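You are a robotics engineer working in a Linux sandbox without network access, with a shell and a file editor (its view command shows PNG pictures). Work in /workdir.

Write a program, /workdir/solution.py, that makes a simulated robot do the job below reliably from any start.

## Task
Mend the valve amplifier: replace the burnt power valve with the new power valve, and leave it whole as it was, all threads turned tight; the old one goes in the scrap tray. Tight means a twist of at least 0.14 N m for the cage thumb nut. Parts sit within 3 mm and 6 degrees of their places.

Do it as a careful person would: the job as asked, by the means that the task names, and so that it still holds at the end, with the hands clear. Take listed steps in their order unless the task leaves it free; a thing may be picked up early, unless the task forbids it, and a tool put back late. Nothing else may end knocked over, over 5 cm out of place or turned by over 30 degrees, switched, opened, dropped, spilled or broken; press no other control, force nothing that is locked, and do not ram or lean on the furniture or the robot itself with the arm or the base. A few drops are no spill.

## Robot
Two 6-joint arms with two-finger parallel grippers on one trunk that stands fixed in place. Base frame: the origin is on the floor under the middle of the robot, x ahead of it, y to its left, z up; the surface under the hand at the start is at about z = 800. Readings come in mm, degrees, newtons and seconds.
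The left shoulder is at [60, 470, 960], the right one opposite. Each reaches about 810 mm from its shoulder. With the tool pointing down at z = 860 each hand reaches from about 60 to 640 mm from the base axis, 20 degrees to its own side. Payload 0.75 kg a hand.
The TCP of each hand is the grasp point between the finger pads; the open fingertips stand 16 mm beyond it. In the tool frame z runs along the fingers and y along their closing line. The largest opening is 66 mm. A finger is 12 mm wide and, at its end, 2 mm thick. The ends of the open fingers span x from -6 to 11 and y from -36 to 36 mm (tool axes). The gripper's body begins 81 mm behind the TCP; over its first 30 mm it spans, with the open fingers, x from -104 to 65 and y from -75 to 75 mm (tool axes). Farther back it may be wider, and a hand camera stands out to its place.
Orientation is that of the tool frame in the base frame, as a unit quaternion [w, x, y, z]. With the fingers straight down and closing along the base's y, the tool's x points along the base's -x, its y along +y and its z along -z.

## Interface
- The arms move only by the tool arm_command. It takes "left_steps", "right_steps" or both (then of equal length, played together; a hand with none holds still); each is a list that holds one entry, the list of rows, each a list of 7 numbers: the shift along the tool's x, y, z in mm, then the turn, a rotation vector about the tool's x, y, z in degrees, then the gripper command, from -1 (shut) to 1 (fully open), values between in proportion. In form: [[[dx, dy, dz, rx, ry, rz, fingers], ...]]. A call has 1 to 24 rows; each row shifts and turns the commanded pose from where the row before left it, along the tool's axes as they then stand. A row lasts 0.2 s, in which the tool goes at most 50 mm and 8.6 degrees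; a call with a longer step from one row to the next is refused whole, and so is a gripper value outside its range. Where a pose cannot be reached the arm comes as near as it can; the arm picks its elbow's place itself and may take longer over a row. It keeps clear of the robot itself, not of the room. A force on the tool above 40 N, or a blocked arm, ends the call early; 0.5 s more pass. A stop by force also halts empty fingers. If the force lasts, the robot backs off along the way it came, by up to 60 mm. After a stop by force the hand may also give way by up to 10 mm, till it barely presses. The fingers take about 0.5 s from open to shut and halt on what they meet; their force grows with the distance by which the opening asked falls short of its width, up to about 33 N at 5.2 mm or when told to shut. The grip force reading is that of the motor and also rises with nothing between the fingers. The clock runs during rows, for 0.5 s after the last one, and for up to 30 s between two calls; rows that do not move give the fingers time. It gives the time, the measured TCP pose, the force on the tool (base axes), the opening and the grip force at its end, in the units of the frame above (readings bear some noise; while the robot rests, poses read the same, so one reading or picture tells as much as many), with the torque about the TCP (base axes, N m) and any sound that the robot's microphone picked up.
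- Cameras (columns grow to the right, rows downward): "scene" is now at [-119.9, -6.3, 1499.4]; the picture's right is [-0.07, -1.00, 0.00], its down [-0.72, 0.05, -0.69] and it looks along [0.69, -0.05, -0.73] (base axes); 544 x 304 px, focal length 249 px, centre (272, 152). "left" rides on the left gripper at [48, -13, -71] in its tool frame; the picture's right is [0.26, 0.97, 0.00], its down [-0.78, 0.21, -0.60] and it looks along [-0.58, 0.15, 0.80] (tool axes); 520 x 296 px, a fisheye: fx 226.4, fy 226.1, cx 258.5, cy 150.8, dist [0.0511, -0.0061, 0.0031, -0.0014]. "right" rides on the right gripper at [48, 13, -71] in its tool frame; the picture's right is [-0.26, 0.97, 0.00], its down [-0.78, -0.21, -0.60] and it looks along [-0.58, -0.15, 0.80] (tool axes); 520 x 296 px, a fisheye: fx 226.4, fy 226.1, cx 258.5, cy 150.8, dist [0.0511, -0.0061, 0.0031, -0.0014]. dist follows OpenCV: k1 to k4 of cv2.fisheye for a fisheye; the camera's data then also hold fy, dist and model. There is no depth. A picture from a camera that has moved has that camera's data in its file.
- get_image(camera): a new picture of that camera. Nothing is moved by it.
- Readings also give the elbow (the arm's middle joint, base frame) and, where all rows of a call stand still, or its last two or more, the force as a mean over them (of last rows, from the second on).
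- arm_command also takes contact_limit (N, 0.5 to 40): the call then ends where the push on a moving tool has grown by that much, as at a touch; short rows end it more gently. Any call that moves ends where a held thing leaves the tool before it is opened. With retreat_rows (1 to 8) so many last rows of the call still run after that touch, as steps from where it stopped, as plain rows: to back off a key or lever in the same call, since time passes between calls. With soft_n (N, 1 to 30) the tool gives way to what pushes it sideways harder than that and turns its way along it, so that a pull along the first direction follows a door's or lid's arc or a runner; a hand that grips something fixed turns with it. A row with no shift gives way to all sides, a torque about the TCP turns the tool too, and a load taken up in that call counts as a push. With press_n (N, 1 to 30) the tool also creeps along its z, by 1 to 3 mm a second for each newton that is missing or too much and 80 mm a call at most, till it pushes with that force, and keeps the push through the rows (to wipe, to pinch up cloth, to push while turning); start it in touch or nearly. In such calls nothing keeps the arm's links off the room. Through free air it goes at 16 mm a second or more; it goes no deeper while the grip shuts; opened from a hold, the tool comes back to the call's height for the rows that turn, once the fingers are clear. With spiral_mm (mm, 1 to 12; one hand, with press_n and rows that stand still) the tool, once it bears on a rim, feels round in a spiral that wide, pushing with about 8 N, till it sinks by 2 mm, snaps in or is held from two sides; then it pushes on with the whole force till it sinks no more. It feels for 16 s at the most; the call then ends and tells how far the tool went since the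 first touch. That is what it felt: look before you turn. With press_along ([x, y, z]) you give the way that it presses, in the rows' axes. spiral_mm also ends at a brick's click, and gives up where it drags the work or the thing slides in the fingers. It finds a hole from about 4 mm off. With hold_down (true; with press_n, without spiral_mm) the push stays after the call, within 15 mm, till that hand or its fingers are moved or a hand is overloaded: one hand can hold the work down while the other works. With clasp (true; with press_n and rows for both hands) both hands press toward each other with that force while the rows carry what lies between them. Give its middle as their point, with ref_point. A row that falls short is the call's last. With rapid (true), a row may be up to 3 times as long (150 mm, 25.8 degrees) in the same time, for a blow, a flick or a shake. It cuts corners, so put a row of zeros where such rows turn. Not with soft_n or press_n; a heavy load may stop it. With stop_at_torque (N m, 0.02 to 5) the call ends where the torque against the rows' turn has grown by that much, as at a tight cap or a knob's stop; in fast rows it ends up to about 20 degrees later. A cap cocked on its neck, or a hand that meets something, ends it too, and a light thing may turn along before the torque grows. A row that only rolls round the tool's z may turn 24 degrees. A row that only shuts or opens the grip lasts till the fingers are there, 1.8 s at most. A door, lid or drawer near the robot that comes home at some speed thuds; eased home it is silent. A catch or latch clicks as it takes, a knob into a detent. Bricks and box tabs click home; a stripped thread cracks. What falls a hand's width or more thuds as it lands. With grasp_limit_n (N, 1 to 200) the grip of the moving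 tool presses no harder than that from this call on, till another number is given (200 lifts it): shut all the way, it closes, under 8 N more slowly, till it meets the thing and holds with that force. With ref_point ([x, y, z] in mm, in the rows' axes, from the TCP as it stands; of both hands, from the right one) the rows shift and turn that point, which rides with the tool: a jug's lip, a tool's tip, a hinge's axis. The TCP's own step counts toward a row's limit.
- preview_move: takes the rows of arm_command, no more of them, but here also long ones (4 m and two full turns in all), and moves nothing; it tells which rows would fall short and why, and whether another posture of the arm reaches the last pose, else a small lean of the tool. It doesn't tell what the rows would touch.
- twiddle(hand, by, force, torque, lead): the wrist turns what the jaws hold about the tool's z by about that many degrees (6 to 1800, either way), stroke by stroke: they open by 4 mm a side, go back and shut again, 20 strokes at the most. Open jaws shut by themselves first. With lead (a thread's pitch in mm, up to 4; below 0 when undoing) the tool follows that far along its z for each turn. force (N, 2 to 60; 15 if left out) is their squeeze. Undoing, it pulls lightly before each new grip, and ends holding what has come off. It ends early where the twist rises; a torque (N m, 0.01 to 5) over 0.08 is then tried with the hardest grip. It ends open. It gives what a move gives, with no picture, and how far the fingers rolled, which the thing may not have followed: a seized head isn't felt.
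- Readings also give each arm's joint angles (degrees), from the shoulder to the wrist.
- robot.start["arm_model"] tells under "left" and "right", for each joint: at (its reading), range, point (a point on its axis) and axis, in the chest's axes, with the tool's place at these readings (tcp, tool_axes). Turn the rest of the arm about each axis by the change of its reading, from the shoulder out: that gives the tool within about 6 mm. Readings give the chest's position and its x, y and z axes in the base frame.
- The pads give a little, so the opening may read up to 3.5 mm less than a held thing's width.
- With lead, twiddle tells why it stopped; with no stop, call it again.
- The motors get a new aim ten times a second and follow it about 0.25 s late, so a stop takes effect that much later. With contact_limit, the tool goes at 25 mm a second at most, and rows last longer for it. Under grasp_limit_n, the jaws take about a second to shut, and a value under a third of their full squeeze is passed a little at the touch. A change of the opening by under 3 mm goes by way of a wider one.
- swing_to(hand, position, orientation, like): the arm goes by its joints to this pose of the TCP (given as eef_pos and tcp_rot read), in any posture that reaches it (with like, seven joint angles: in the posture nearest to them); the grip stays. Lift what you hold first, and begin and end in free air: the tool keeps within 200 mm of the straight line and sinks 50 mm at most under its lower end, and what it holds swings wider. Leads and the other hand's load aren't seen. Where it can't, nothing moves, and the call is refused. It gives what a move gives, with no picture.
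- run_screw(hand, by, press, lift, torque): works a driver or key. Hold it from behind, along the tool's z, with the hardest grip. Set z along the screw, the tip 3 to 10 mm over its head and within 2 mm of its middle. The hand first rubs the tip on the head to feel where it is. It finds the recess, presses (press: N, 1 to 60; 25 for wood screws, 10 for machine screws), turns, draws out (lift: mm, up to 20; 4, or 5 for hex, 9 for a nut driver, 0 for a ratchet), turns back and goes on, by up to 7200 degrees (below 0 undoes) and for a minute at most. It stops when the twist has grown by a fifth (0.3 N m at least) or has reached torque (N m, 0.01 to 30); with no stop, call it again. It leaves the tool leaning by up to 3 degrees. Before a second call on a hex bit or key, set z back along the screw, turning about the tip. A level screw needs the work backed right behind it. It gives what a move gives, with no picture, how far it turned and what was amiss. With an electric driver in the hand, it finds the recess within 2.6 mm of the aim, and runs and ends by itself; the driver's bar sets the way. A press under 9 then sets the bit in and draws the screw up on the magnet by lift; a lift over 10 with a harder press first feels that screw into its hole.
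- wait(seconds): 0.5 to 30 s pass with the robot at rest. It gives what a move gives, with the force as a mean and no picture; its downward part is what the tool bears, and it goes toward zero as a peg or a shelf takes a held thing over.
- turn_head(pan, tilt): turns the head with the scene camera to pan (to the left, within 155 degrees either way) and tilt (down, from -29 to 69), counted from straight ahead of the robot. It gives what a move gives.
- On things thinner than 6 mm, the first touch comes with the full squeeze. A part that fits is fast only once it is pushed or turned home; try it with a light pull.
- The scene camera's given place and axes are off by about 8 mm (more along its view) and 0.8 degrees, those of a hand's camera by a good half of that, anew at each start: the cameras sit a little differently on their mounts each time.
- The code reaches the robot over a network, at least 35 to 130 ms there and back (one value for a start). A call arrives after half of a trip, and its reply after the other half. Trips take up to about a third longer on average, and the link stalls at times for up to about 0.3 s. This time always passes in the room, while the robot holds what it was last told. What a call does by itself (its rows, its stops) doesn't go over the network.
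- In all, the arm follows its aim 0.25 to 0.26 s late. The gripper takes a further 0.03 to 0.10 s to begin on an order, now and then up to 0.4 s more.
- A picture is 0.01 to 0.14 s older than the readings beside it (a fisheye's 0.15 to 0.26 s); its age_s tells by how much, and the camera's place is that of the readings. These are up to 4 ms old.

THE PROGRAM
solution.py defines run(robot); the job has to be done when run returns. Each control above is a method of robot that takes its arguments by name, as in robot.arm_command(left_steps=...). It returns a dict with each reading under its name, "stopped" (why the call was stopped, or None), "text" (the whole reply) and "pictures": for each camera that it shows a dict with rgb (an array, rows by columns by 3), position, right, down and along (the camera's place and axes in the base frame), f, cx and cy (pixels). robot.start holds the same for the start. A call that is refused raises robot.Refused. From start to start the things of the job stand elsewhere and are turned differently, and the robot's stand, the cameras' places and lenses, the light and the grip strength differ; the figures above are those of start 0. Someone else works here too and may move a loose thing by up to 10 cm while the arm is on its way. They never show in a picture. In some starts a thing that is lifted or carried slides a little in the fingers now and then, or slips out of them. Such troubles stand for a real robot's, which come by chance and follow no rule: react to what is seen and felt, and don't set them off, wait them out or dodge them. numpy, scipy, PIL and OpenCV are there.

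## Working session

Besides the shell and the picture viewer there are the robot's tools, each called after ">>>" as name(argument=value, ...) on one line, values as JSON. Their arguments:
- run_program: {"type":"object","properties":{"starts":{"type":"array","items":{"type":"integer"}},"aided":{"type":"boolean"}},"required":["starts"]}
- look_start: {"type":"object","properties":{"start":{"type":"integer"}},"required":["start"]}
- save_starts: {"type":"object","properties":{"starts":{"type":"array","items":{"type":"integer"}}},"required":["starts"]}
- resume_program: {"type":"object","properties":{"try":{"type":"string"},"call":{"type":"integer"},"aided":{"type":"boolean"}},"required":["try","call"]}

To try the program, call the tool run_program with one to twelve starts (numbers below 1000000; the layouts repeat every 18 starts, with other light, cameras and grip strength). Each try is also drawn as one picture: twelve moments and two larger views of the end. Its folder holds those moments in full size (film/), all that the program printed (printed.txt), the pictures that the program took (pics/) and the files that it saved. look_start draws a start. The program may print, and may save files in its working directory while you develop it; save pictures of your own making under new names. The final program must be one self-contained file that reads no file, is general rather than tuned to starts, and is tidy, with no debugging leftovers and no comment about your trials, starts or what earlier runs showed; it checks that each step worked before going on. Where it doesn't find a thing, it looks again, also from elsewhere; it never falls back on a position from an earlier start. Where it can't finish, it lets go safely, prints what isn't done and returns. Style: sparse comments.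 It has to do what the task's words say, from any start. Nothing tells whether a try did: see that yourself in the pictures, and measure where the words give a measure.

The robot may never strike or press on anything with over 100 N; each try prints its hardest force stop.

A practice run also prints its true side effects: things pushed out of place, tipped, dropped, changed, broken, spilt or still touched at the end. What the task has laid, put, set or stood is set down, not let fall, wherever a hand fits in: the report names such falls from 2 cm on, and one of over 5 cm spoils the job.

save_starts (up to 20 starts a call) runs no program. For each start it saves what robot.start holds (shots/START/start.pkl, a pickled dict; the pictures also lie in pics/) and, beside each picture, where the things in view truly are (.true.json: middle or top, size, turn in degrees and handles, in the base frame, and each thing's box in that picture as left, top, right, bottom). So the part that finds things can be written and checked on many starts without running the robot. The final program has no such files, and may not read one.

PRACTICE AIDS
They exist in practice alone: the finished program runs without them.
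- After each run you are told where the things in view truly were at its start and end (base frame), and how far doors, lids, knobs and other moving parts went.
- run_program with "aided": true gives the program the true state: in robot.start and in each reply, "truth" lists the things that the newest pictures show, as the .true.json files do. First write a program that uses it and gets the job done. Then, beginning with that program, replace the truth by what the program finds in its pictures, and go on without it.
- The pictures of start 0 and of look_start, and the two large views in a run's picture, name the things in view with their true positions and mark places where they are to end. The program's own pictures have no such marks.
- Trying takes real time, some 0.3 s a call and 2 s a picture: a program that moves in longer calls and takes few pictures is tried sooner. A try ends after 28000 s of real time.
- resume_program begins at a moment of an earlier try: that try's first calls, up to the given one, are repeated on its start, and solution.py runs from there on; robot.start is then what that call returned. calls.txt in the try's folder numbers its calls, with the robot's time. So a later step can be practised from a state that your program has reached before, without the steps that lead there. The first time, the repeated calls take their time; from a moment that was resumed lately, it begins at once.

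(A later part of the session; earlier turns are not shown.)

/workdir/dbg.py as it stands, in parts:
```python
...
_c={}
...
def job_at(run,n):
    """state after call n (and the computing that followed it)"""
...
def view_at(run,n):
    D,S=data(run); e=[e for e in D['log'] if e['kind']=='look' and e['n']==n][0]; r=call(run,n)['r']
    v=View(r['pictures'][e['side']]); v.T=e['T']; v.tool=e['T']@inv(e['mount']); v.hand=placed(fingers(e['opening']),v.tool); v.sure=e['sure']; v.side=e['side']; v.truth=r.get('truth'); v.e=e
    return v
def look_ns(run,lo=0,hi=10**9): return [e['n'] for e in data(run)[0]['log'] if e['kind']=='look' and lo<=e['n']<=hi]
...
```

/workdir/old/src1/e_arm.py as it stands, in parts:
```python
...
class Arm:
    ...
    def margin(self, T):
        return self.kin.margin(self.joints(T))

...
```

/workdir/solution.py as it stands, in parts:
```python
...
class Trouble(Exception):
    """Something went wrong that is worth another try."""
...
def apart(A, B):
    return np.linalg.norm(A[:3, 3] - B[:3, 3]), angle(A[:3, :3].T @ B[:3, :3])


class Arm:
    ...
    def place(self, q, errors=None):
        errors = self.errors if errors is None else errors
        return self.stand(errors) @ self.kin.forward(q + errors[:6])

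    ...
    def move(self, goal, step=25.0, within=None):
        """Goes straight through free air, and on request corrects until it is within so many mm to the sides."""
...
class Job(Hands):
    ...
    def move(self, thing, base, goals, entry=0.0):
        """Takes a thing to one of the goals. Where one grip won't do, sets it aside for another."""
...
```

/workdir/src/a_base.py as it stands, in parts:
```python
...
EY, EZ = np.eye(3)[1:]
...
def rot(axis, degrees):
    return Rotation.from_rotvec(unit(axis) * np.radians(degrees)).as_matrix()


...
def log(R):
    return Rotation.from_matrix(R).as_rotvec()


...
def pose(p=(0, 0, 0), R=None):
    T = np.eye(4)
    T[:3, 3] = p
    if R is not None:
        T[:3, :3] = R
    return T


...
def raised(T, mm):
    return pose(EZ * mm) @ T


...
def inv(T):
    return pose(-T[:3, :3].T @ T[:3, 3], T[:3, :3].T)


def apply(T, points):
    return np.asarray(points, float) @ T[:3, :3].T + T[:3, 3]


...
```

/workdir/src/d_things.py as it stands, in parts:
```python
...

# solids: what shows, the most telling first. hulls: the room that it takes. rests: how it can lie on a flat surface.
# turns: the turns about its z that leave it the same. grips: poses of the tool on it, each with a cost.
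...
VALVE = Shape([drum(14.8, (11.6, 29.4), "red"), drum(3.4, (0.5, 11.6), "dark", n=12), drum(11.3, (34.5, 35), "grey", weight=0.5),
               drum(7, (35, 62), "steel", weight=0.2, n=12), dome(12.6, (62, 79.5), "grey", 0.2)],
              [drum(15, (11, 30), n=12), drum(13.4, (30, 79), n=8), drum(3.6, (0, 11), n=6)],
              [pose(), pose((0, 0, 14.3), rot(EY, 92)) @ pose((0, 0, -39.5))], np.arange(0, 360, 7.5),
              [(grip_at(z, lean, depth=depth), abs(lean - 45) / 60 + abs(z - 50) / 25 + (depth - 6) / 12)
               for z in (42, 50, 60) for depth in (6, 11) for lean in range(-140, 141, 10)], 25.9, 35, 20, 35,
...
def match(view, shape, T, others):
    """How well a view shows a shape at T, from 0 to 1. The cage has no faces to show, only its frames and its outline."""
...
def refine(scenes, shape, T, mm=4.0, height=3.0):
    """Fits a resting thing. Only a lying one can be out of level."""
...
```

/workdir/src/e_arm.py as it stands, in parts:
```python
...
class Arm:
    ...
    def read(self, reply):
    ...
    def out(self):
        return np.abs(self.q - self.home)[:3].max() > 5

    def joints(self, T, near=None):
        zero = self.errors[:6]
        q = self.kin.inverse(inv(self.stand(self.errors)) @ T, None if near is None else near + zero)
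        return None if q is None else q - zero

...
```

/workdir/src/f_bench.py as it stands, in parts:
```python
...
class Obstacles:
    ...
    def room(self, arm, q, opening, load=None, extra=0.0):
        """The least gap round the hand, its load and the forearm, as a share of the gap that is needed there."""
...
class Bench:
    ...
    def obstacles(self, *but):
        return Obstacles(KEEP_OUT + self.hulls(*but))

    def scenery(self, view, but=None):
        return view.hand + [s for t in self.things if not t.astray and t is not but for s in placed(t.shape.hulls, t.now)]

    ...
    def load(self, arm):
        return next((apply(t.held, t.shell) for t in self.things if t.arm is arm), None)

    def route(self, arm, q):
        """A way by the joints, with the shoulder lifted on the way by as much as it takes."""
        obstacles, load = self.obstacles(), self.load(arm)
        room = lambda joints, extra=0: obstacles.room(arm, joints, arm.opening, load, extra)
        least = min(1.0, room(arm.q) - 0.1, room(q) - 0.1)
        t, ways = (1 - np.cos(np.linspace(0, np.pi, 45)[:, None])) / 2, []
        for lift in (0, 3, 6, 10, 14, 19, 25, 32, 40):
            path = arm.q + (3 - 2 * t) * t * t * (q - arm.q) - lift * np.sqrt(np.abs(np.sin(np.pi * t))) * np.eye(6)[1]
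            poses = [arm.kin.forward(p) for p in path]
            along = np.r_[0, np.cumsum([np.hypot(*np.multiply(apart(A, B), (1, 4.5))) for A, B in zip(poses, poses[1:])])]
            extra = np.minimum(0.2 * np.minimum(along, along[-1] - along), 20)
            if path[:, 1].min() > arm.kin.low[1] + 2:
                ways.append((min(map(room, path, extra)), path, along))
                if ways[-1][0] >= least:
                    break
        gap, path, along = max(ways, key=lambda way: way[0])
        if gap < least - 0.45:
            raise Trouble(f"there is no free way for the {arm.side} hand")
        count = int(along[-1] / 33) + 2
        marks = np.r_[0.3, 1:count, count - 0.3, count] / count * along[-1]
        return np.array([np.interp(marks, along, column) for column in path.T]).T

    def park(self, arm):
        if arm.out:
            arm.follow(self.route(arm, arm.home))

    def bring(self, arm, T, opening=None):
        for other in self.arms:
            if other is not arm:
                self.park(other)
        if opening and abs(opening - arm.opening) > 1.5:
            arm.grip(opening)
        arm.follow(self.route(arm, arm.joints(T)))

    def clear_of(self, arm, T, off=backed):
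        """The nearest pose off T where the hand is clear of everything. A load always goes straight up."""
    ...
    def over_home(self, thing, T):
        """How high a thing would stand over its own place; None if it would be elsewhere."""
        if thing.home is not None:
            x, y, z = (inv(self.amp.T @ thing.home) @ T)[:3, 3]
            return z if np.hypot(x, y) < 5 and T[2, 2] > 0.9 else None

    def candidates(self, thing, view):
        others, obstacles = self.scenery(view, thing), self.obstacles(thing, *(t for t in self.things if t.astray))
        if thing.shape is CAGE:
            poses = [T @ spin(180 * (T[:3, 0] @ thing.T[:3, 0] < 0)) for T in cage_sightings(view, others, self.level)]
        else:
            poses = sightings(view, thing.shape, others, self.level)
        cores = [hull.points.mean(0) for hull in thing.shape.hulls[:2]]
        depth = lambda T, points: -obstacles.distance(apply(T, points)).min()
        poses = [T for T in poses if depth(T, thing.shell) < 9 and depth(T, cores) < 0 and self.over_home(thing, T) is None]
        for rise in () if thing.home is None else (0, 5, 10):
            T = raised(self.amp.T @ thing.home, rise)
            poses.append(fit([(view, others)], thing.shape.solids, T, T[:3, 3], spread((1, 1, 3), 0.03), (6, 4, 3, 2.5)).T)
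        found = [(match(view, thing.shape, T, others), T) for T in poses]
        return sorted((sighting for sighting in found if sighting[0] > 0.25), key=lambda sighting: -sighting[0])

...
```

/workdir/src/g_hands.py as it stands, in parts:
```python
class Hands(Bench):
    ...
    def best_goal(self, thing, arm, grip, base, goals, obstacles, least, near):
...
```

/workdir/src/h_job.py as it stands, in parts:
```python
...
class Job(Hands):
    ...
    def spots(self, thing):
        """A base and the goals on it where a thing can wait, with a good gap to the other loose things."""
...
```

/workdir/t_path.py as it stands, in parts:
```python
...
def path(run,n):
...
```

```bash
cd /workdir; export OMP_NUM_THREADS=1; cp -r src old/src_060; cat t_conf.py | head -50; cat t_verify.py | head -40; python3 - <<'E'
import re
p='src/d_things.py'; s=open(p).read()
s=s.replace("[pose(), pose((0, 0, 14.3), rot(EY, 92)) @ pose((0, 0, -39.5))], np.arange(0, 360, 7.5),",
"[pose()] + [pose(EZ * z, rot(EY, 92)) @ pose(EZ * -39.5) for z in (14.3, 34)], np.arange(0, 360, 7.5),")
s=s.replace("rests: how it can lie on a flat surface.","rests: how it can lie, flat or perched.")
open(p,'w').write(s)
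p='src/f_bench.py'; s=open(p).read()
s=s.replace("poses = [T for T in poses if depth(T, thing.shell) < 9 and depth(T, cores) < 0 and self.over_home(thing, T) is None]",
"poses = [T for T in poses if abs(depth(T, thing.shell)) < 9 and depth(T, cores) < 0 and self.over_home(thing, T) is None]")
open(p,'w').write(s)
E
cat > t_2231b.py <<'E'
from dbg import *
import time
run='060_start2231'
def pair(run,ns,who=4):
    j=job_at(run,ns[0]); th=j.things[who]; th.astray=True
    if th.shape.rests is not VALVE.rests and who==4: th.shape=VALVE
    views=[view_at(run,n) for n in ns]; t0=time.time()
    poses=[T for v in views for _,T in j.candidates(th,v)]
    scenes=[(v,j.scenery(v,th)) for v in views]; out=[]
    for found in (refine(scenes,th.shape,T,3) for T in poses):
        sc=[match(v,th.shape,found.T,o) for v,o in scenes]; s=(max(sc)+np.mean(sc))/2
        out.append((round(s+found.share/3,2),round(s,2),round(found.share,2),apply(found.T,EZ*40).round(1).tolist(),found.T[:3,2].round(2).tolist()))
    print(ns,round(time.time()-t0,1),'s')
    for o in sorted(out,reverse=True)[:4]: print('  ',o)
if __name__=='__main__':
    for ns in ((414,417),(495,498),(601,604),(503,609)): pair(run,ns)
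E
python3 t_2231b.py
```

```text
from dbg import *
import re,glob,dbg
for d in sorted(sum([glob.glob('runs/%s*/log.pkl'%p) for p in sys.argv[1:]],[])):
    run=d[5:-8]; L=open(f'runs/{run}/notes.txt').read()
    for m in re.finditer(r'\[(\d+)\] confirm\(([\w ]+)\) -> (False)',L):
        n=int(m[1]); ns=look_ns(run,0,n)[-2:]; j=job_at(run,ns[0]-1)
        t=[t for t in j.things if t.name==m[2] and t.astray][0]
        views=[view_at(run,k) for k in ns]
        v=views[-1]; point=v.on_plane(v.c,820)
        poses=[T for v in views for _,T in j.candidates(t,v)]
        scenes=[(v,j.scenery(v,t)) for v in views]; o=[]
        for T in poses:
            f=refine(scenes,t.shape,T,3); s=[match(v,t.shape,f.T,ot) for v,ot in scenes]
            o.append(((max(s)+np.mean(s))/2,f.share,apply(f.T,t.centre).round(),f.T[:3,2].round(1)))
        o.sort(key=lambda x:-x[0])
        nxt=re.search(r'find\(%s\) -> None T=T(\[.*?\])'%m[2],L[m.end():])
        print(run,n,m[2],['%.2f %.2f %s %s'%x for x in o[:2]],'| then',nxt and re.sub(' +',' ',nxt[1]),flush=True)
    dbg._c.clear()
from dbg import *
import glob,re,dbg
for d in sorted(x[:-8] for x in glob.glob('runs/%s*/log.pkl'%sys.argv[1])):
    run=d[5:]; L=open(d+'/notes.txt').read().splitlines(); C={e['n']:e for e in data(run)[0]['log'] if e['kind']=='call'}
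    o=[]
    for l in L:
        m=re.search(r'\[(\d+)\] tighten\((\w+)\) -> True',l)
        if m:
            n,s=int(m[1]),m[2]; tz=[C[k]['r'][s+'_torque'][2] for k in range(n-4,n+1)]
            o.append('%s peak %.2f open %.2f'%(s[0],tz[-3],tz[-2]))
    rise=[re.search(r'-> ([-\d.]+)',l)[1] for l in L if re.search(r'centre_on\(thumb nut \w+ 0\)',l)]
    snd=[l.split('SOUND')[1].strip()[:30] for l in L if 'SOUND' in l]
    F=max(np.linalg.norm(e['r'][s+'_wrist_force']) for e in C.values() for s in SIDES if s+'_wrist_force' in e['r'])
    print(run,o,'rise',rise,snd,'Fmax %.0f'%F); dbg._c.clear()
(414, 417) 7.4 s
   (np.float64(0.91), np.float64(0.72), np.float64(0.55), [23.7, -169.1, 839.8], [-1.0, 0.08, 0.05])
   (np.float64(0.89), np.float64(0.71), np.float64(0.54), [23.5, -169.6, 840.4], [-1.0, 0.06, 0.02])
   (np.float64(0.85), np.float64(0.7), np.float64(0.45), [24.1, -168.1, 839.5], [-0.99, 0.15, -0.03])
   (np.float64(0.83), np.float64(0.7), np.float64(0.41), [23.8, -167.8, 840.1], [-0.98, 0.18, -0.03])
(495, 498) 6.1 s
   (np.float64(0.92), np.float64(0.71), np.float64(0.62), [22.3, -170.8, 844.6], [-0.98, 0.04, 0.18])
   (np.float64(0.92), np.float64(0.71), np.float64(0.62), [22.3, -170.8, 844.3], [-0.98, 0.04, 0.17])
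   (np.float64(0.91), np.float64(0.71), np.float64(0.61), [22.3, -170.8, 844.3], [-0.98, 0.04, 0.17])
   (np.float64(0.9), np.float64(0.72), np.float64(0.55), [22.3, -169.9, 843.3], [-0.99, 0.08, 0.12])
(601, 604) 4.3 s
   (np.float64(0.89), np.float64(0.67), np.float64(0.66), [27.4, -174.5, 844.5], [-0.98, -0.14, 0.18])
   (np.float64(0.89), np.float64(0.67), np.float64(0.66), [27.4, -174.5, 844.4], [-0.98, -0.13, 0.17])
   (np.float64(0.86), np.float64(0.66), np.float64(0.59), [28.2, -175.2, 842.3], [-0.98, -0.17, 0.1])
   (np.float64(0.84), np.float64(0.65), np.float64(0.57), [28.6, -175.8, 841.8], [-0.98, -0.19, 0.09])
(503, 609) 4.3 s
   (np.float64(0.97), np.float64(0.78), np.float64(0.59), [27.8, -173.6, 842.2], [-0.98, -0.14, 0.14])
   (np.float64(0.97), np.float64(0.78), np.float64(0.57), [28.0, -173.5, 841.7], [-0.98, -0.14, 0.11])
   (np.float64(0.88), np.float64(0.73), np.float64(0.45), [29.6, -173.3, 841.3], [-1.0, -0.08, -0.05])
   (np.float64(0.87), np.float64(0.73), np.float64(0.43), [29.7, -172.5, 840.4], [-1.0, -0.06, -0.05])
```

```bash
cd /workdir; export OMP_NUM_THREADS=1; ls runs/*/log.pkl | wc -l; ls runs/05[5-9]*/log.pkl | tr '\n' ' '; cat > t_conf2.py <<'E'
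from dbg import *
import re,glob,dbg,time
t0=time.time()
for d in sorted(sum([glob.glob('runs/%s*/log.pkl'%p) for p in sys.argv[1:]],[])):
    run=d[5:-8]; L=open(f'runs/{run}/notes.txt').read()
    if '2231' in run: continue
    for m in re.finditer(r'\[(\d+)\] confirm\((\w+ valve)[ \d.]*\) -> (True)',L):
        n=int(m[1]); ns=look_ns(run,0,n)[-2:]; j=job_at(run,ns[0]-1); after=job_at(run,n)
        i=[i for i,t in enumerate(j.things) if t.name==m[2]][0]; t=j.things[i]; ref=after.things[i].T
        if ref is None: continue
        views=[view_at(run,k) for k in ns]; point=apply(ref,t.centre)
        poses=[T for v in views for _,T in j.candidates(t,v) if np.linalg.norm(apply(T,t.centre)-point)<45]
        scenes=[(v,j.scenery(v,t)) for v in views]; o=[]
        for T in poses:
            f=refine(scenes,t.shape,T,3); s=[match(v,t.shape,f.T,ot) for v,ot in scenes]; sc=(max(s)+np.mean(s))/2
            o.append((sc+f.share/3,sc,np.linalg.norm(apply(f.T,EZ*40)-apply(ref,EZ*40)),np.degrees(np.arccos(np.clip(f.T[:3,2]@ref[:3,2],-1,1)))))
        o.sort(key=lambda x:-x[0]); far=[x for x in o if x[2]>6 or x[3]>15]
        print(run,n,m[2],'up' if ref[2,2]>.7 else 'lying',['%.2f %.2f %.1fmm %.0fdeg'%x for x in o[:1]+far[:1]],flush=True)
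    dbg._c.clear()
    if time.time()-t0>230: break
E
python3 t_conf2.py 060 057 056
```

```text
131
runs/055_start1236/log.pkl runs/055_start1255/log.pkl runs/055_start1274/log.pkl runs/055_start1293/log.pkl runs/055_start1312/log.pkl runs/055_start1331/log.pkl runs/055_start1350/log.pkl runs/055_start1369/log.pkl runs/055_start1388/log.pkl runs/055_start1407/log.pkl runs/055_start1426/log.pkl runs/055_start1445/log.pkl runs/056_start1464/log.pkl runs/056_start1483/log.pkl runs/056_start1502/log.pkl runs/056_start1521/log.pkl runs/056_start1540/log.pkl runs/056_start1559/log.pkl runs/056_start1578/log.pkl runs/056_start1597/log.pkl runs/056_start1616/log.pkl runs/056_start1635/log.pkl runs/056_start1654/log.pkl runs/056_start1673/log.pkl runs/057_start1502/log.pkl runs/057_start1635/log.pkl runs/057_start1711/log.pkl runs/057_start1730/log.pkl runs/057_start1768/log.pkl runs/057_start1787/log.pkl runs/057_start1806/log.pkl runs/057_start1825/log.pkl runs/057_start1844/log.pkl runs/059_start1920/log.pkl 056_start1464 72 new valve up ['0.90 0.72 0.0mm 0deg', '0.34 0.28 34.3mm 93deg']
056_start1483 71 new valve up ['0.87 0.64 0.0mm 0deg', '0.29 0.22 34.9mm 93deg']
056_start1502 73 new valve lying ['0.81 0.63 0.0mm 0deg', '0.43 0.37 10.2mm 8deg']
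056_start1521 70 new valve lying ['0.89 0.70 0.0mm 0deg', '0.41 0.36 26.0mm 8deg']
056_start1540 68 new valve up ['0.85 0.65 0.0mm 0deg', '0.26 0.20 33.6mm 93deg']
056_start1559 79 new valve lying ['1.00 0.75 0.1mm 0deg', '0.46 0.41 31.4mm 92deg']
056_start1578 70 new valve lying ['0.69 0.48 0.0mm 0deg', '0.35 0.28 28.3mm 13deg']
056_start1578 347 new valve lying ['0.75 0.58 0.0mm 0deg', '0.45 0.38 36.3mm 4deg']
056_start1578 371 new valve lying ['0.72 0.53 0.0mm 0deg', '0.33 0.27 40.3mm 4deg']
056_start1597 76 new valve up ['0.84 0.65 0.0mm 0deg', '0.30 0.25 34.5mm 92deg']
056_start1616 88 new valve lying ['1.05 0.84 0.1mm 0deg', '0.54 0.49 33.3mm 92deg']
056_start1635 75 new valve lying ['1.01 0.77 0.0mm 0deg', '0.44 0.30 38.6mm 179deg']
056_start1654 68 new valve up ['0.85 0.68 0.0mm 0deg', '0.31 0.25 34.4mm 93deg']
056_start1673 69 new valve lying ['0.89 0.70 0.0mm 0deg', '0.45 0.40 18.7mm 13deg']
057_start1502 93 new valve lying ['0.90 0.67 0.0mm 0deg', '0.46 0.40 16.0mm 8deg']
057_start1635 106 new valve lying ['1.04 0.79 0.0mm 0deg', '0.44 0.30 38.9mm 178deg']
057_start1711 96 new valve lying ['1.11 0.86 0.0mm 0deg', '0.55 0.52 33.0mm 91deg']
057_start1730 100 new valve lying ['1.00 0.76 0.0mm 0deg', '0.46 0.41 24.0mm 6deg']
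057_start1768 99 new valve lying ['1.05 0.80 0.0mm 0deg', '0.56 0.50 29.0mm 91deg']
057_start1787 97 new valve lying ['1.05 0.82 0.0mm 0deg', '0.60 0.53 32.4mm 91deg']
057_start1806 102 new valve up ['0.96 0.74 0.0mm 0deg', '0.36 0.28 34.2mm 92deg']
057_start1825 103 new valve up ['1.03 0.80 0.0mm 0deg', '0.40 0.33 35.2mm 92deg']
057_start1844 93 new valve lying ['0.93 0.71 0.0mm 0deg', '0.45 0.39 15.4mm 8deg']
060_start1920 131 new valve lying ['0.60 0.44 0.0mm 0deg', '0.38 0.30 6.5mm 9deg']
060_start1920 520 new valve lying ['0.62 0.46 0.0mm 0deg', '0.52 0.41 8.1mm 8deg']
060_start1920 542 new valve lying ['0.66 0.49 0.0mm 0deg', '0.41 0.35 6.1mm 7deg']
060_start1920 593 new valve lying ['0.59 0.45 0.0mm 0deg', '0.37 0.32 6.8mm 7deg']
060_start1920 643 new valve lying ['1.03 0.80 0.0mm 0deg', '0.47 0.38 35.3mm 91deg']
060_start2015 96 new valve lying ['1.07 0.83 0.0mm 0deg', '0.60 0.53 23.5mm 10deg']
060_start2226 112 new valve lying ['0.63 0.47 0.5mm 2deg', '0.33 0.25 38.9mm 2deg']
060_start2226 482 new valve lying ['0.76 0.55 0.0mm 0deg']
060_start2226 504 new valve lying ['0.78 0.58 0.0mm 0deg', '0.43 0.34 33.1mm 1deg']
060_start2226 531 new valve lying ['0.78 0.61 0.0mm 0deg', '0.38 0.31 35.9mm 88deg']
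```

```bash
cd /workdir; cat runs/060_start2015/printed.txt; grep -v ' look ' runs/060_start2015/notes.txt | sed 's/  */ /g' | cut -c1-190 | grep -n -B12 -A40 'no free way' | head -110
```

```text
Trying again, as the new valve has moved.
Trying again, as there is no free way for the right hand.
Trying again, as there is no free way for the right hand.
Trying again, as there is no free way for the right hand.
Trying again, as there is no free way for the right hand.
Trying again, as there is no free way for the right hand.
Trying again, as there is no free way for the right hand.
Trying again, as there is no free way for the right hand.
Trying again, as the new valve needs another grip.
A thumb nut is tight, at 0.33 N m.
A thumb nut is tight, at 0.33 N m.
77- [364] tray_is_filled() -> True
78-== [364] t=846 step 8 fit the new valve
79- [364] plan(new valve amplifier) -> (right T[-6.31 0. 69.6 ]/[ 0. 130. 0.] T[ 117.58 -136. 823.92]/[ 88.2 47.4 -70.9] 1.00) T=T[ 117.58 -136. 823.92]/[ 83.9 60.4 -81.6]
80- [368] check(new valve ) -> None T=T[ 117.25 -134.98 823.89]/[ 92.4 42.3 -76.1] fit 9 0.1 slid 0.41 [1.06 7.32] m 0.58
81- [370] recover() -> None
82-== [370] t=866 step 8 fit the new valve
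83- [370] plan(new valve amplifier) -> None T=T[ 117.25 -134.98 823.89]/[ 92.4 42.3 -76.1]
84- [370] plan(new valve board) -> (right T[15.23 0. 40.02]/[ -0. -95. -0.] T[ 117.25 -134.98 823.89]/[ 63.9 -67.8 32.5] 1.00) T=T[ 117.25 -134.98 823.89]/[ 92.4 42.3 -76.1]
85- [374] check(new valve ) -> None T=T[ 115.22 -133.87 824.02]/[ 67.7 -64.8 37.2] fit 42 0.55 slid 0.52 [0.33 0.65] m 0.53
86- [379] check(new valve 1.50) -> None T=T[ 114.84 -133.83 824.28]/[ 68.2 -64.5 37.8] fit 35 0.4 slid 0.42 [0.87 1.99] m 0.44
87- [383] close(new valve right) -> None held=T[14.96 0.01 40.48]/[ -0. -95. 0.1] F [-0.5 0.5 0.9] o 25.7
88- [387] check_held(new valve) -> held=T[14.97 0.03 40.47]/[ -0. -95. 0.1] F [2.1 0.8 0.5] o 25.7 fit 34 0.45 slid 0.44 [1.06 0.62]
89: [387] put !! Trouble('there is no free way for the right hand')
90- [389] recover() -> None
91-== [389] t=930 step 8 fit the new valve
92- [392] check_held(new valve) -> held=T[14.98 0.03 40.46]/[ -0. -95. 0.1] F [-1. -0.4 -1.7] o 25.7 fit 34 0.47 slid 0.49 [1.16 0.35]
93- [392] put(new valve amplifier 11) -> None held=T[14.98 0.03 40.46]/[ -0. -95. 0.1]
94- [395] check_held(new valve) -> held=T[14.98 0.03 40.45]/[ -0. -95. 0.1] F [-2. -1. -0.4] o 25.7 fit 34 0.45 slid 0.47 [1.02 0.45]
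95: [395] put !! Trouble('there is no free way for the right hand')
96- [397] recover() -> None
97-== [397] t=941 step 8 fit the new valve
98- [400] check_held(new valve) -> held=T[14.98 0.03 40.44]/[ -0. -95. 0.1] F [2. 1.5 0.4] o 25.7 fit 37 0.44 slid 0.42 [1.13 0.61]
99- [400] put(new valve amplifier 11) -> None held=T[14.98 0.03 40.44]/[ -0. -95. 0.1]
100- [403] check_held(new valve) -> held=T[14.97 0.05 40.43]/[ -0. -95. 0.1] F [ 0.4 0.8 -0.2] o 25.7 fit 35 0.45 slid 0.49 [1.32 0.67]
101: [403] put !! Trouble('there is no free way for the right hand')
102- [405] recover() -> None
103-== [405] t=954 step 8 fit the new valve
104- [408] check_held(new valve) -> held=T[14.97 0.06 40.42]/[ -0. -95. 0.1] F [ 0.6 0.4 -0.2] o 25.7 fit 37 0.44 slid 0.49 [1.5 0.46]
105- [408] put(new valve amplifier 11) -> None held=T[14.97 0.06 40.42]/[ -0. -95. 0.1]
106- [411] check_held(new valve) -> held=T[14.96 0.09 40.42]/[ -0. -95. 0.1] F [ 1. 2. -0.4] o 25.7 fit 33 0.39 slid 0.47 [1.43 0.61]
107: [411] put !! Trouble('there is no free way for the right hand')
108- [413] recover() -> None
109-== [413] t=966 step 8 fit the new valve
110- [416] check_held(new valve) -> held=T[14.96 0.09 40.42]/[ -0. -95. 0.1] F [3.1 0.8 1.2] o 25.7 fit 29 0.35 slid 0.46 [1.87 0.78]
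111- [416] put(new valve amplifier 11) -> None held=T[14.96 0.09 40.42]/[ -0. -95. 0.1]
112- [419] check_held(new valve) -> held=T[14.96 0.09 40.42]/[ -0. -95. 0.1] F [ 0.1 0.3 -1.2] o 25.7 fit 28 0.35 slid 0.4 [1.66 0.1 ]
113: [419] put !! Trouble('there is no free way for the right hand')
114- [421] recover() -> None
115-== [421] t=979 step 8 fit the new valve
116- [424] check_held(new valve) -> held=T[14.96 0.09 40.42]/[ -0. -95. 0.1] F [2.3 0.9 0. ] o 25.7 fit 26 0.3 slid 0.34 [1.25 0.16]
117- [424] put(new valve amplifier 11) -> None held=T[14.96 0.09 40.42]/[ -0. -95. 0.1]
118- [427] check_held(new valve) -> held=T[14.96 0.09 40.42]/[ -0. -95. 0.1] F [ 1.5 0.6 -0.2] o 25.7 fit 27 0.33 slid 0.38 [1.04 0.36]
119: [427] put !! Trouble('there is no free way for the right hand')
120- [429] recover() -> None
121-== [429] t=992 step 8 fit the new valve
122- [432] check_held(new valve) -> held=T[14.96 0.09 40.42]/[ -0. -95. 0.1] F [5.2 2.8 1.6] o 25.7 fit 23 0.26 slid 0.26 [1.2 0.06]
123- [432] put(new valve amplifier 11) -> None held=T[14.96 0.09 40.42]/[ -0. -95. 0.1]
124- [435] check_held(new valve) -> held=T[14.96 0.09 40.42]/[ -0. -95. 0.1] F [5.9 3. 2.1] o 25.7 fit 21 0.21 slid 0.27 [1.07 0.17]
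125: [435] put !! Trouble('there is no free way for the right hand')
126- [437] recover() -> None
127-== [437] t=1004 step 8 fit the new valve
128- [440] check_held(new valve) -> held=T[14.96 0.09 40.42]/[ -0. -95. 0.1] F [4.3 2.1 1.5] o 25.7 fit 26 0.28 slid 0.33 [1.19 0.18]
129- [440] put(new valve amplifier 11) -> None held=T[14.96 0.09 40.42]/[ -0. -95. 0.1]
130- [443] check_held(new valve) -> held=T[14.96 0.09 40.42]/[ -0. -95. 0.1] F [ 2.8 2.3 -0.2] o 25.7 fit 25 0.25 slid 0.29 [1.68 0.58]
131- [446] check_held(new valve) -> held=T[14.96 0.12 40.4 ]/[ -0. -95. 0.1] F [ 0. -0.4 -2.4] o 25.7 fit 35 0.39 slid 0.43 [1.3 0.14]
132- [453] check_held(new valve) -> held=T[14.95 0.13 40.4 ]/[ -0. -95. 0.1] F [ 1. -0.2 -1.5] o 25.7 fit 34 0.41 slid 0.42 [0.84 0.23]
133- [456] lower(new valve 4) -> -0.58 held=T[14.95 0.13 40.4 ]/[ -0. -95. 0.1] F [-3.5 -3.1 6.9] o 25.7
134- [457] put(new valve board) -> right T=T[ -5.52 -335. 815.68]/[-24. -89.7 23.2]
135- [460] check(new valve ) -> None T=T[ -6.39 -332.39 815.67]/[-23.8 -89.8 23.4] fit 40 0.5 slid 0.51 [0.05 0.03] m 0.6
136- [466] recover() -> None
137-== [466] t=1048 step 8 fit the new valve
138- [466] plan(new valve amplifier) -> (right T[-9.21 0. 56.86]/[ 0. 110. 0.] T[ -6.39 -332.39 815.67]/[ 121.4 -15.7 -117.1] 1.00) T=T[ -6.39 -332.39 815.67]/[-23.8 -89.8 23.4]
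139- [471] check(new valve ) -> None T=T[ -7.09 -331.95 815.85]/[ 121.4 -15.4 -116.9] fit 65 0.62 slid 0.59 [0.2 0.18] m 0.8
140- [476] check(new valve 1.50) -> None T=T[ -7.18 -331.9 816.05]/[ 121.5 -15.3 -116.6] fit 80 0.63 slid 0.64 [0.14 0.03] m 0.87
141- [481] close(new valve right) -> None held=T[-9.38 -0.03 56.77]/[ -0.4 110. -0.2] F [-0.1 0.6 0.6] o 25.7
142- [485] check_held(new valve) -> held=T[-8.08 0.05 56.43]/[ -0.3 108.9 -0.2] F [ 0.3 0.8 -1.4] o 25.7 fit 96 0.61 slid 0.82 [2.41 1.12]
143- [489] check_held(new valve) -> held=T[-8.08 0.04 56.47]/[ -0.3 108.9 -0.2] F [0.5 0.1 1.7] o 25.7 fit 58 0.48 slid 0.56 [0.47 0.54]
144- [494] check_held(new valve) -> held=T[-7.81 0.03 59.06]/[ -0.3 109.7 -0.2] F [-0.1 0.1 0.2] o 25.7 fit 37 0.24 slid 0.53 [2.53 0.81]
145- [508] SOUND snap
146- [508] lower(new valve 15) -> 0.54 held=T[-7.81 0.03 59.06]/[ -0.3 109.7 -0.2] F [-2. -3.6 6.3] o 25.7
147- [508] goes_in(new valve 11) -> True held=T[-7.81 0.03 59.06]/[ -0.3 109.7 -0.2]
148- [509] put(new valve amplifier 11) -> right T=T[ 0.12 -26.79 855.5 ]/[ 0. 0. 90.5]
149- [512] check(new valve ) -> None T=T[ 0.1 -26.87 855.5 ]/[-0. -0. 90.5] fit 55 0.61 slid 0.58 [1. 0.] m 0.78
150-== [512] t=1135 step 9 put the cage back
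151- [512] plan(cage amplifier) -> (right T[ 0. -3.19 83.15]/[-119.3 -119.3 -15.7] T[ 0.08 -439.64 800.03]/[ 0. 0. 90.3] 1.00) T=T[ 0.08 -439.64 800.03]/[ 0. 0. 90.3]
152- [517] check(cage ) -> None T=T[ 0.11 -439.75 800.1 ]/[ 0. 0. 90.3] fit 300 0.69 slid 0.69 [0.13 0.01] m 0.84
153- [523] check(cage 1.50) -> None T=T[ 0.06 -439.78 800.14]/[ 0. 0. 90.3] fit 337 0.65 slid 0.65 [0.1 0.01] m 0.78
154- [526] close(cage right) -> None held=T[ 0. -3.62 83.18]/[-119.3 -119.3 -15.7] F [-0.9 0.9 -0.4] o 51.2
155- [530] check_held(cage) -> held=T[ 0.01 -3.51 83.04]/[-119.3 -119.3 -15.6] F [ 1.7 0.1 -2. ] o 51.2 fit 339 0.67 slid 0.68 [0.13 0.1 ]
156- [534] check_held(cage) -> held=T[ 0.01 -3.35 82.97]/[-119.3 -119.4 -15.6] F [-0.6 -0.9 -2.2] o 51.2 fit 326 0.69 slid 0.69 [0.03 0.09]
157- [538] check_held(cage) -> held=T[ 0.02 -3.27 83. ]/[-119.5 -119.6 -15.2] F [1.7 1.8 0.1] o 51.2 fit 270 0.61 slid 0.61 [0.28 0.33]
158- [556] lower(cage 13.20) -> 2.08 held=T[ 0.02 -3.27 83. ]/[-119.5 -119.6 -15.2] F [ 0.7 -1.7 14. ] o 51.2
159- [556] goes_in(cage 9.20) -> True held=T[ 0.02 -3.27 83. ]/[-119.5 -119.6 -15.2]
160- [557] put(cage amplifier 9.20) -> right T=T[ -0.04 0.16 852.7 ]/[0. 0. 0.5]
161- [560] check(cage ) -> None T=T[ -0. 0.95 852.72]/[-0. -0. 0.3] fit 165 0.53 slid 0.52 [0.16 0.08] m 0.68
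162-== [560] t=1218 step 10 screw a thumb nut on tight
163- [560] plan(thumb nut amplifier) -> (right T[ 0. 0. 21.6]/[ 0. 180. 0.] T[ 36.82 -87.1 852.7 ]/[-0. 0. 90.5] 1.00) T=T[ 36.82 -87.1 852.7 ]/[-0. 0. 90.5]
164- [565] check(thumb nut ) -> None T=T[ 36.49 -87.41 852.7 ]/[-0. -0. 90.5] fit 30 1.0 slid 0.93 [0.34 0. ] m 0.8
165- [576] check(thumb nut 1.50) -> None T=T[ 36.55 -87.23 852.71]/[ 0. -0. 90.5] fit 40 1.0 slid 1.0 [0.13 0. ] m 0.84
```

```bash
cd /workdir; export OMP_NUM_THREADS=1; cat src/e_arm.py | sed -n 1,140p; cat > t_2015.py <<'E'
from dbg import *
run='060_start2015'
for n in (387,411,443):
  j=job_at(run,n); th=j.new; arm=th.arm
  base,goals=j.spots(th); ob=j.obstacles()
  goal=j.best_goal(th,arm,inv(th.held),base.T,goals,ob,0.4,arm.q)[1]
  T=j.clear_of(arm,base.T@goal@inv(th.held)); q=arm.joints(T); q0=arm.q.copy(); T0=arm.tool
  print(n,'from',q0.round(),T0[:3,3].round(),'to',q.round(),T[:3,3].round())
  for up in (0,30,60,90):
    arm.q=arm.joints(raised(T0,up),q0)
    try: p=j.route(arm,q); print(up,'ok',len(p),arm.kin.margin(arm.q))
    except Trouble as e: print(up,e,arm.kin.margin(arm.q))
E
python3 t_2015.py
```

```text
class Trouble(Exception):
    """Something went wrong that is worth another try."""


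class Lost(Exception):
    """The job can't be finished."""


def quaternion(R):
    return [float(v) for v in np.roll(Rotation.from_matrix(R).as_quat(), 1)]


def apart(A, B):
    return np.linalg.norm(A[:3, 3] - B[:3, 3]), angle(A[:3, :3].T @ B[:3, :3])


class Arm:
    """Moves one hand in the bench's frame, once it has learnt from its camera where the hand truly is."""

    # The doubt about what has to be learnt: the joints' zeros, the arm's stand and the camera's mount.
    DOUBT = block_diag(np.diag(np.square([1, 0.5, 0.5, 3.5, 2, 3])), spread((15, 15, 3), (0.2, 0.2, 2)), spread(5, 0.5))
    SHAKE = spread(0.15, 0.04)

    def __init__(self, robot, side):
        self.robot, self.side = robot, side
        self.kin = Kinematics(robot.start["arm_model"][side], np.array(robot.start["chest position"]))
        self.heard = ""
        self.read(robot.start)
        self.nominal_mount = inv(self.kin.forward(self.q)) @ View(robot.start["pictures"][side]).T
        self.nominal_stand = np.eye(4)
        self.errors, self.cov, self.lessons = np.zeros(18), self.DOUBT, []
        self.sag = np.array([0, 0.2, 0.2, 0, 0, 0])
        self.command, self.jaws = self.kin.forward(self.q), 1.0
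        self.home = self.kin.inverse(pose((215, np.sign(self.kin.shoulder[1]) * 370, 1120), DOWN))

    def read(self, reply):
        get = lambda name: np.array(reply[f"{self.side}_{name}"])
        T = pose(get("eef_pos"), Rotation.from_quat(np.roll(get("tcp_rot"), -1)).as_matrix())
        # The pose and the joint angles are both rounded; together they tell more than either.
        q, weights = get("joint angles")[[0, 1, 3, 4, 5, 6]], np.repeat([1 / 0.3, 1 / np.radians(0.06)], 3)
        J, F = self.kin.jacobian(q) * np.radians(0.03) * weights[:, None], self.kin.forward(q)
        self.q = q + 0.03 * np.linalg.solve(J.T @ J + np.eye(6), J.T @ (weights * move_about(T @ inv(F), F[:3, 3])))
        self.force, self.torque, self.opening = get("wrist_force"), get("torque"), float(get("opening"))
        self.reply, self.heard = reply, self.heard + str(reply.get("heard") or "")

    def stand(self, errors):
        return twist(errors[6:12], EZ * DECK) @ self.nominal_stand

    def mount(self, errors):
        return twist(errors[12:], self.nominal_mount[:3, 3]) @ self.nominal_mount

    def place(self, q, errors=None):
        errors = self.errors if errors is None else errors
        return self.stand(errors) @ self.kin.forward(q + errors[:6])

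    @property
    def tool(self):
        return self.place(self.q)

    @property
    def out(self):
        return np.abs(self.q - self.home)[:3].max() > 5

    def joints(self, T, near=None):
        zero = self.errors[:6]
        q = self.kin.inverse(inv(self.stand(self.errors)) @ T, None if near is None else near + zero)
        return None if q is None else q - zero

    def aim(self, point, distance, R):
        """The pose of the tool, turned by R, whose camera has the point straight ahead."""
        return pose(point - R @ (self.nominal_mount[:3, 3] + distance * self.nominal_mount[:3, 2]), R)

    def swing(self, q):
        """Goes by the joints, after which the commanded pose is known exactly."""
        T = self.kin.forward(q)
        self.read(self.robot.swing_to(hand=self.side, position=T[:3, 3].tolist(), orientation=quaternion(T[:3, :3]),
                                      like=np.insert(q, 2, 0.0).tolist()))
        self.command = T

    def settle(self):
        self.read(self.robot.wait(seconds=0.5))
        if self.command is None:
            self.swing(self.q - self.sag)

    def send(self, commands, jaws=None, **options):
        """Plays commanded poses as rows."""
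        rows, at = [], self.command
        for T, grip in zip(commands, jaws or [self.jaws] * len(commands)):
            mm, degrees = apart(at, T)
            roll = mm < 1e-3 and at[:3, 2] @ T[:3, 2] > 1 - 1e-10
            count = max(1, int(np.ceil(max(mm / 48, degrees / (23 if roll else 8.3)))))
            for P in [blend(at, T, (i + 1) / count) for i in range(count)]:
                D = inv(at) @ P
                rows.append((np.r_[D[:3, 3], np.degrees(log(D[:3, :3])), grip].round(4).tolist(), P))
                at = P
        for k in range(0, len(rows), 24):
            part = rows[k:k + 24]
            self.read(self.robot.arm_command(**{self.side + "_steps": [[row for row, _ in part]]}, **options))
            self.command, self.jaws = part[-1][1], part[-1][0][6]
            if self.reply["stopped"] or "out of reach" in self.reply["text"]:
                self.command = None
                raise Trouble(f"the {self.side} hand was stopped: {self.reply['stopped'] or 'out of reach'}")

    def follow(self, path, free=True):
        """Follows joint angles. A joint rests at its command plus its sag, less its friction, which grows with the load."""
        friction = (0.16, 0.3, 0.27, 0.11, 0.15, 0.14) + np.abs(self.sag) * (0, 0.55, 0.3, 0, 0, 0)
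        way, last, commands = np.zeros(6), self.q, []
        for q in path:
            way, last = np.clip(way + (q - last) / 0.06, -1, 1), q
            commands.append(self.kin.forward(q - self.sag + way * friction))
        self.send(commands + commands[-1:] + ([commands[-1], self.kin.forward(last - self.sag)] if free else []))
        if free:
            self.sag = self.sag + (0.6 if len(path) > 1 else 0.4) * np.clip(self.q - last, -1.5, 1.5) * np.abs(way)

    def line(self, goal, step=25.0):
        start, q, path = self.tool, self.q, []
        mm, degrees = apart(start, goal)
        count = max(1, int(np.ceil(max(mm / step, degrees / 6))))
        for t in np.r_[0.3, 1:count, count - 0.3, count] / count if count > 1 else (0.3, 0.7, 1):
            q = self.joints(blend(start, goal, t), q)
            if self.kin.margin(q) < min(0, self.kin.margin(self.q) - 1):
                raise Trouble(f"the {self.side} arm can't reach there")
            path.append(q)
        return path

    def move(self, goal, step=25.0, within=None):
        """Goes straight through free air, and on request corrects until it is within so many mm to the sides."""
        self.follow(self.line(goal, step))
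        for _ in range(10 if within else 0):
            if np.linalg.norm(self.force) > 13:
                raise Trouble(f"the {self.side} hand touches something")
            if max(np.linalg.norm((self.tool - goal)[:3, 3] * (1, 1, 0.45)), apart(self.tool, goal)[1]) < within:
                break
            self.follow(self.line(goal)[-1:])

    def grip(self, opening, **options):
        self.send([self.command] * 2, [float(np.clip(opening / 33 - 1, -1, 1))] * 2, **options)

387 from [ 26.  39.  72.  22.  80. -47.] [ 107. -175.  867.] to [ 28.  15. 117. -20.  50.  44.] [  49. -331.  844.]
0 there is no free way for the right hand 31.310292310140788
30 there is no free way for the right hand 33.36370495432866
60 there is no free way for the right hand 34.96846969486482
90 there is no free way for the right hand 32.720339283767785
411 from [ 26.  34.  62.  21.  93. -42.] [ 108. -175.  958.] to [ 28.  15. 117. -20.  50.  44.] [  49. -331.  844.]
0 there is no free way for the right hand 32.597647315350656
30 there is no free way for the right hand 27.505090220922426
60 there is no free way for the right hand 21.90241534030355
90 there is no free way for the right hand 15.471394429203599
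443 from [ 26.  44.  23.  26. 122. -29.] [ 113. -172. 1071.] to [ 44.  11. 128. -28.  60.  66.] [ -46. -327.  842.]
0 ok 21 -1.1960342372798252
Traceback (most recent call last):
  File "/workdir/t_2015.py", line 11, in <module>
    try: p=j.route(arm,q); print(up,'ok',len(p),arm.kin.margin(arm.q))
           ~~~~~~~^^^^^^^
  File "<string>", line 915, in route
  File "<string>", line 914, in <lambda>
  File "<string>", line 860, in room
TypeError: unsupported operand type(s) for +: 'NoneType' and 'float'
```

```bash
cd /workdir; export OMP_NUM_THREADS=1; cat > t_2015.py <<'E'
from dbg import *
run='060_start2015'
for n in (387,411):
  j=job_at(run,n); th=j.new; arm=th.arm
  base,goals=j.spots(th); ob=j.obstacles()
  goal=j.best_goal(th,arm,inv(th.held),base.T,goals,ob,0.4,arm.q)[1]
  T=j.clear_of(arm,base.T@goal@inv(th.held)); q=arm.joints(T); q0=arm.q.copy(); T0=arm.tool
  print(n,'from',q0.round(),T0[:3,3].round(),'to',q.round(),T[:3,3].round(), arm.kin.low)
  for up in (0,30,60,90,120):
    q1=arm.joints(raised(T,up),q)
    try: p=j.route(arm,q1); print(up,'ok',len(p),arm.kin.margin(q1),ob.room(arm,q1,arm.opening,j.load(arm)))
    except Trouble as e: print(up,e,arm.kin.margin(q1))
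E
python3 t_2015.py; grep -h "no free way" runs/0[45]*/printed.txt runs/06*/printed.txt | wc -l; grep -l "no free way" runs/0[456]*/printed.txt
```

```text
387 from [ 26.  39.  72.  22.  80. -47.] [ 107. -175.  867.] to [ 28.  15. 117. -20.  50.  44.] [  49. -331.  844.] [-175. -104.    2. -175. -105. -175.]
0 there is no free way for the right hand 41.70611186692189
30 ok 27 46.772441117767855 2.852763875325521
60 ok 18 51.960551750374364 3.352763875325521
90 ok 17 57.22386969997221 3.792291005452474
120 ok 16 55.46862460153456 4.270001220703125
411 from [ 26.  34.  62.  21.  93. -42.] [ 108. -175.  958.] to [ 28.  15. 117. -20.  50.  44.] [  49. -331.  844.] [-175. -104.    2. -175. -105. -175.]
0 there is no free way for the right hand 41.72270674264694
30 ok 22 46.78824331085024 2.852472941080729
60 ok 17 51.9756325210973 3.352472941080729
90 ok 16 57.238354258847764 3.7925211588541665
120 ok 16 55.45457741321583 4.269710286458333
7
runs/060_start2015/printed.txt
```

```bash
cd /workdir; export OMP_NUM_THREADS=1; python3 - <<'E'
p='src/f_bench.py'; s=open(p).read()
s=s.replace('''"""A way by the joints, with the shoulder lifted on the way by as much as it takes."""''','''"""A way by the joints, with the shoulder lifted on the way by as much as it takes; None if there is none."""''')
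s=s.replace('''        if gap < least - 0.45:
            raise Trouble(f"there is no free way for the {arm.side} hand")
''','''        if gap < least - 0.45:
            return None
''')
s=s.replace('''    def park(self, arm):
        if arm.out:
            arm.follow(self.route(arm, arm.home))
''','''    def travel(self, arm, q):
        """Goes to a posture, if need be by way of a point over it."""
        T = arm.place(q)
        for height in (0, 40, 80):
            over = arm.joints(raised(T, height), q) if height else q
            if over is not None and (path := self.route(arm, over)) is not None:
                arm.follow(path)
                if height:
                    arm.move(T)
                return
        raise Trouble(f"there is no free way for the {arm.side} hand")

    def park(self, arm):
        if arm.out:
            self.travel(arm, arm.home)
''')
s=s.replace('''        arm.follow(self.route(arm, arm.joints(T)))''','''        self.travel(arm, arm.joints(T))''')
open(p,'w').write(s)
E
grep -n "route" src/*.py; diff old/src_060/f_bench.py src/f_bench.py; diff old/src_060/d_things.py src/d_things.py
cat > t_2015.py <<'E'
from dbg import *
run='060_start2015'
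j=job_at(run,387); th=j.new; arm=th.arm
base,goals=j.spots(th); ob=j.obstacles()
goal=j.best_goal(th,arm,inv(th.held),base.T,goals,ob,0.4,arm.q)[1]
T=j.clear_of(arm,base.T@goal@inv(th.held))
def follow(path,free=True):
    print('follow',len(path),[round(float(ob.room(arm,q,arm.opening,j.load(arm))),1) for q in path]); arm.q=np.array(path[-1])
arm.follow=follow
j.bring(arm,T); print(apart(arm.tool,T))
j.park(arm); print(arm.q-arm.home)
E
python3 t_2015.py; ./build.sh f_bench g_hands h_job; ls resume.json; wc solution.py; awk 'length>132' solution.py; grep -n "open(\|pickle\|truth\|import " solution.py
```

```text
src/f_bench.py:80:    def route(self, arm, q):
src/f_bench.py:107:            if over is not None and (path := self.route(arm, over)) is not None:
src/x_fault.py:10:            path = self.route(arm, arm.joints(T)); k = max(1, int(len(path) * f[2]))
81c81
<         """A way by the joints, with the shoulder lifted on the way by as much as it takes."""
---
>         """A way by the joints, with the shoulder lifted on the way by as much as it takes; None if there is none."""
97c97
<             raise Trouble(f"there is no free way for the {arm.side} hand")
---
>             return None
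101a102,113
>     def travel(self, arm, q):
>         """Goes to a posture, if need be by way of a point over it."""
>         T = arm.place(q)
>         for height in (0, 40, 80):
>             over = arm.joints(raised(T, height), q) if height else q
>             if over is not None and (path := self.route(arm, over)) is not None:
>                 arm.follow(path)
>                 if height:
>                     arm.move(T)
>                 return
>         raise Trouble(f"there is no free way for the {arm.side} hand")
> 
104c116
<             arm.follow(self.route(arm, arm.home))
---
>             self.travel(arm, arm.home)
112c124
<         arm.follow(self.route(arm, arm.joints(T)))
---
>         self.travel(arm, arm.joints(T))
192c204
<         poses = [T for T in poses if depth(T, thing.shell) < 9 and depth(T, cores) < 0 and self.over_home(thing, T) is None]
---
>         poses = [T for T in poses if abs(depth(T, thing.shell)) < 9 and depth(T, cores) < 0 and self.over_home(thing, T) is None]
49c49
< # solids: what shows, the most telling first. hulls: the room that it takes. rests: how it can lie on a flat surface.
---
> # solids: what shows, the most telling first. hulls: the room that it takes. rests: how it can lie, flat or perched.
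82c82
<               [pose(), pose((0, 0, 14.3), rot(EY, 92)) @ pose((0, 0, -39.5))], np.arange(0, 360, 7.5),
---
>               [pose()] + [pose(EZ * z, rot(EY, 92)) @ pose(EZ * -39.5) for z in (14.3, 34)], np.arange(0, 360, 7.5),
follow 20 [2.8, 3.0, 3.5, 3.9, 4.2, 4.3, 4.5, 4.5, 4.6, 4.6, 4.6, 4.5, 4.5, 4.4, 4.2, 4.0, 3.8, 3.4, 3.1, 3.0]
follow 4 [2.9, 2.7, 2.5, 2.4]
(np.float64(6.291814801006376e-13), np.float64(6.304747209027216e-14))
follow 14 [2.5, 2.8, 3.3, 3.8, 4.2, 4.6, 4.9, 5.1, 5.3, 5.6, 5.9, 6.0, 5.9, 5.9]
[ 0. -0.  0.  0.  0.  0.]
 1621 10482 81018 solution.py
2:import copy
3:import itertools
4:from collections import namedtuple
5:from functools import partial
7:import cv2
8:import numpy as np
9:from scipy.linalg import block_diag
10:from scipy.spatial import ConvexHull
11:from scipy.spatial.transform import Rotation
ls: cannot access 'resume.json': No such file or directory
```

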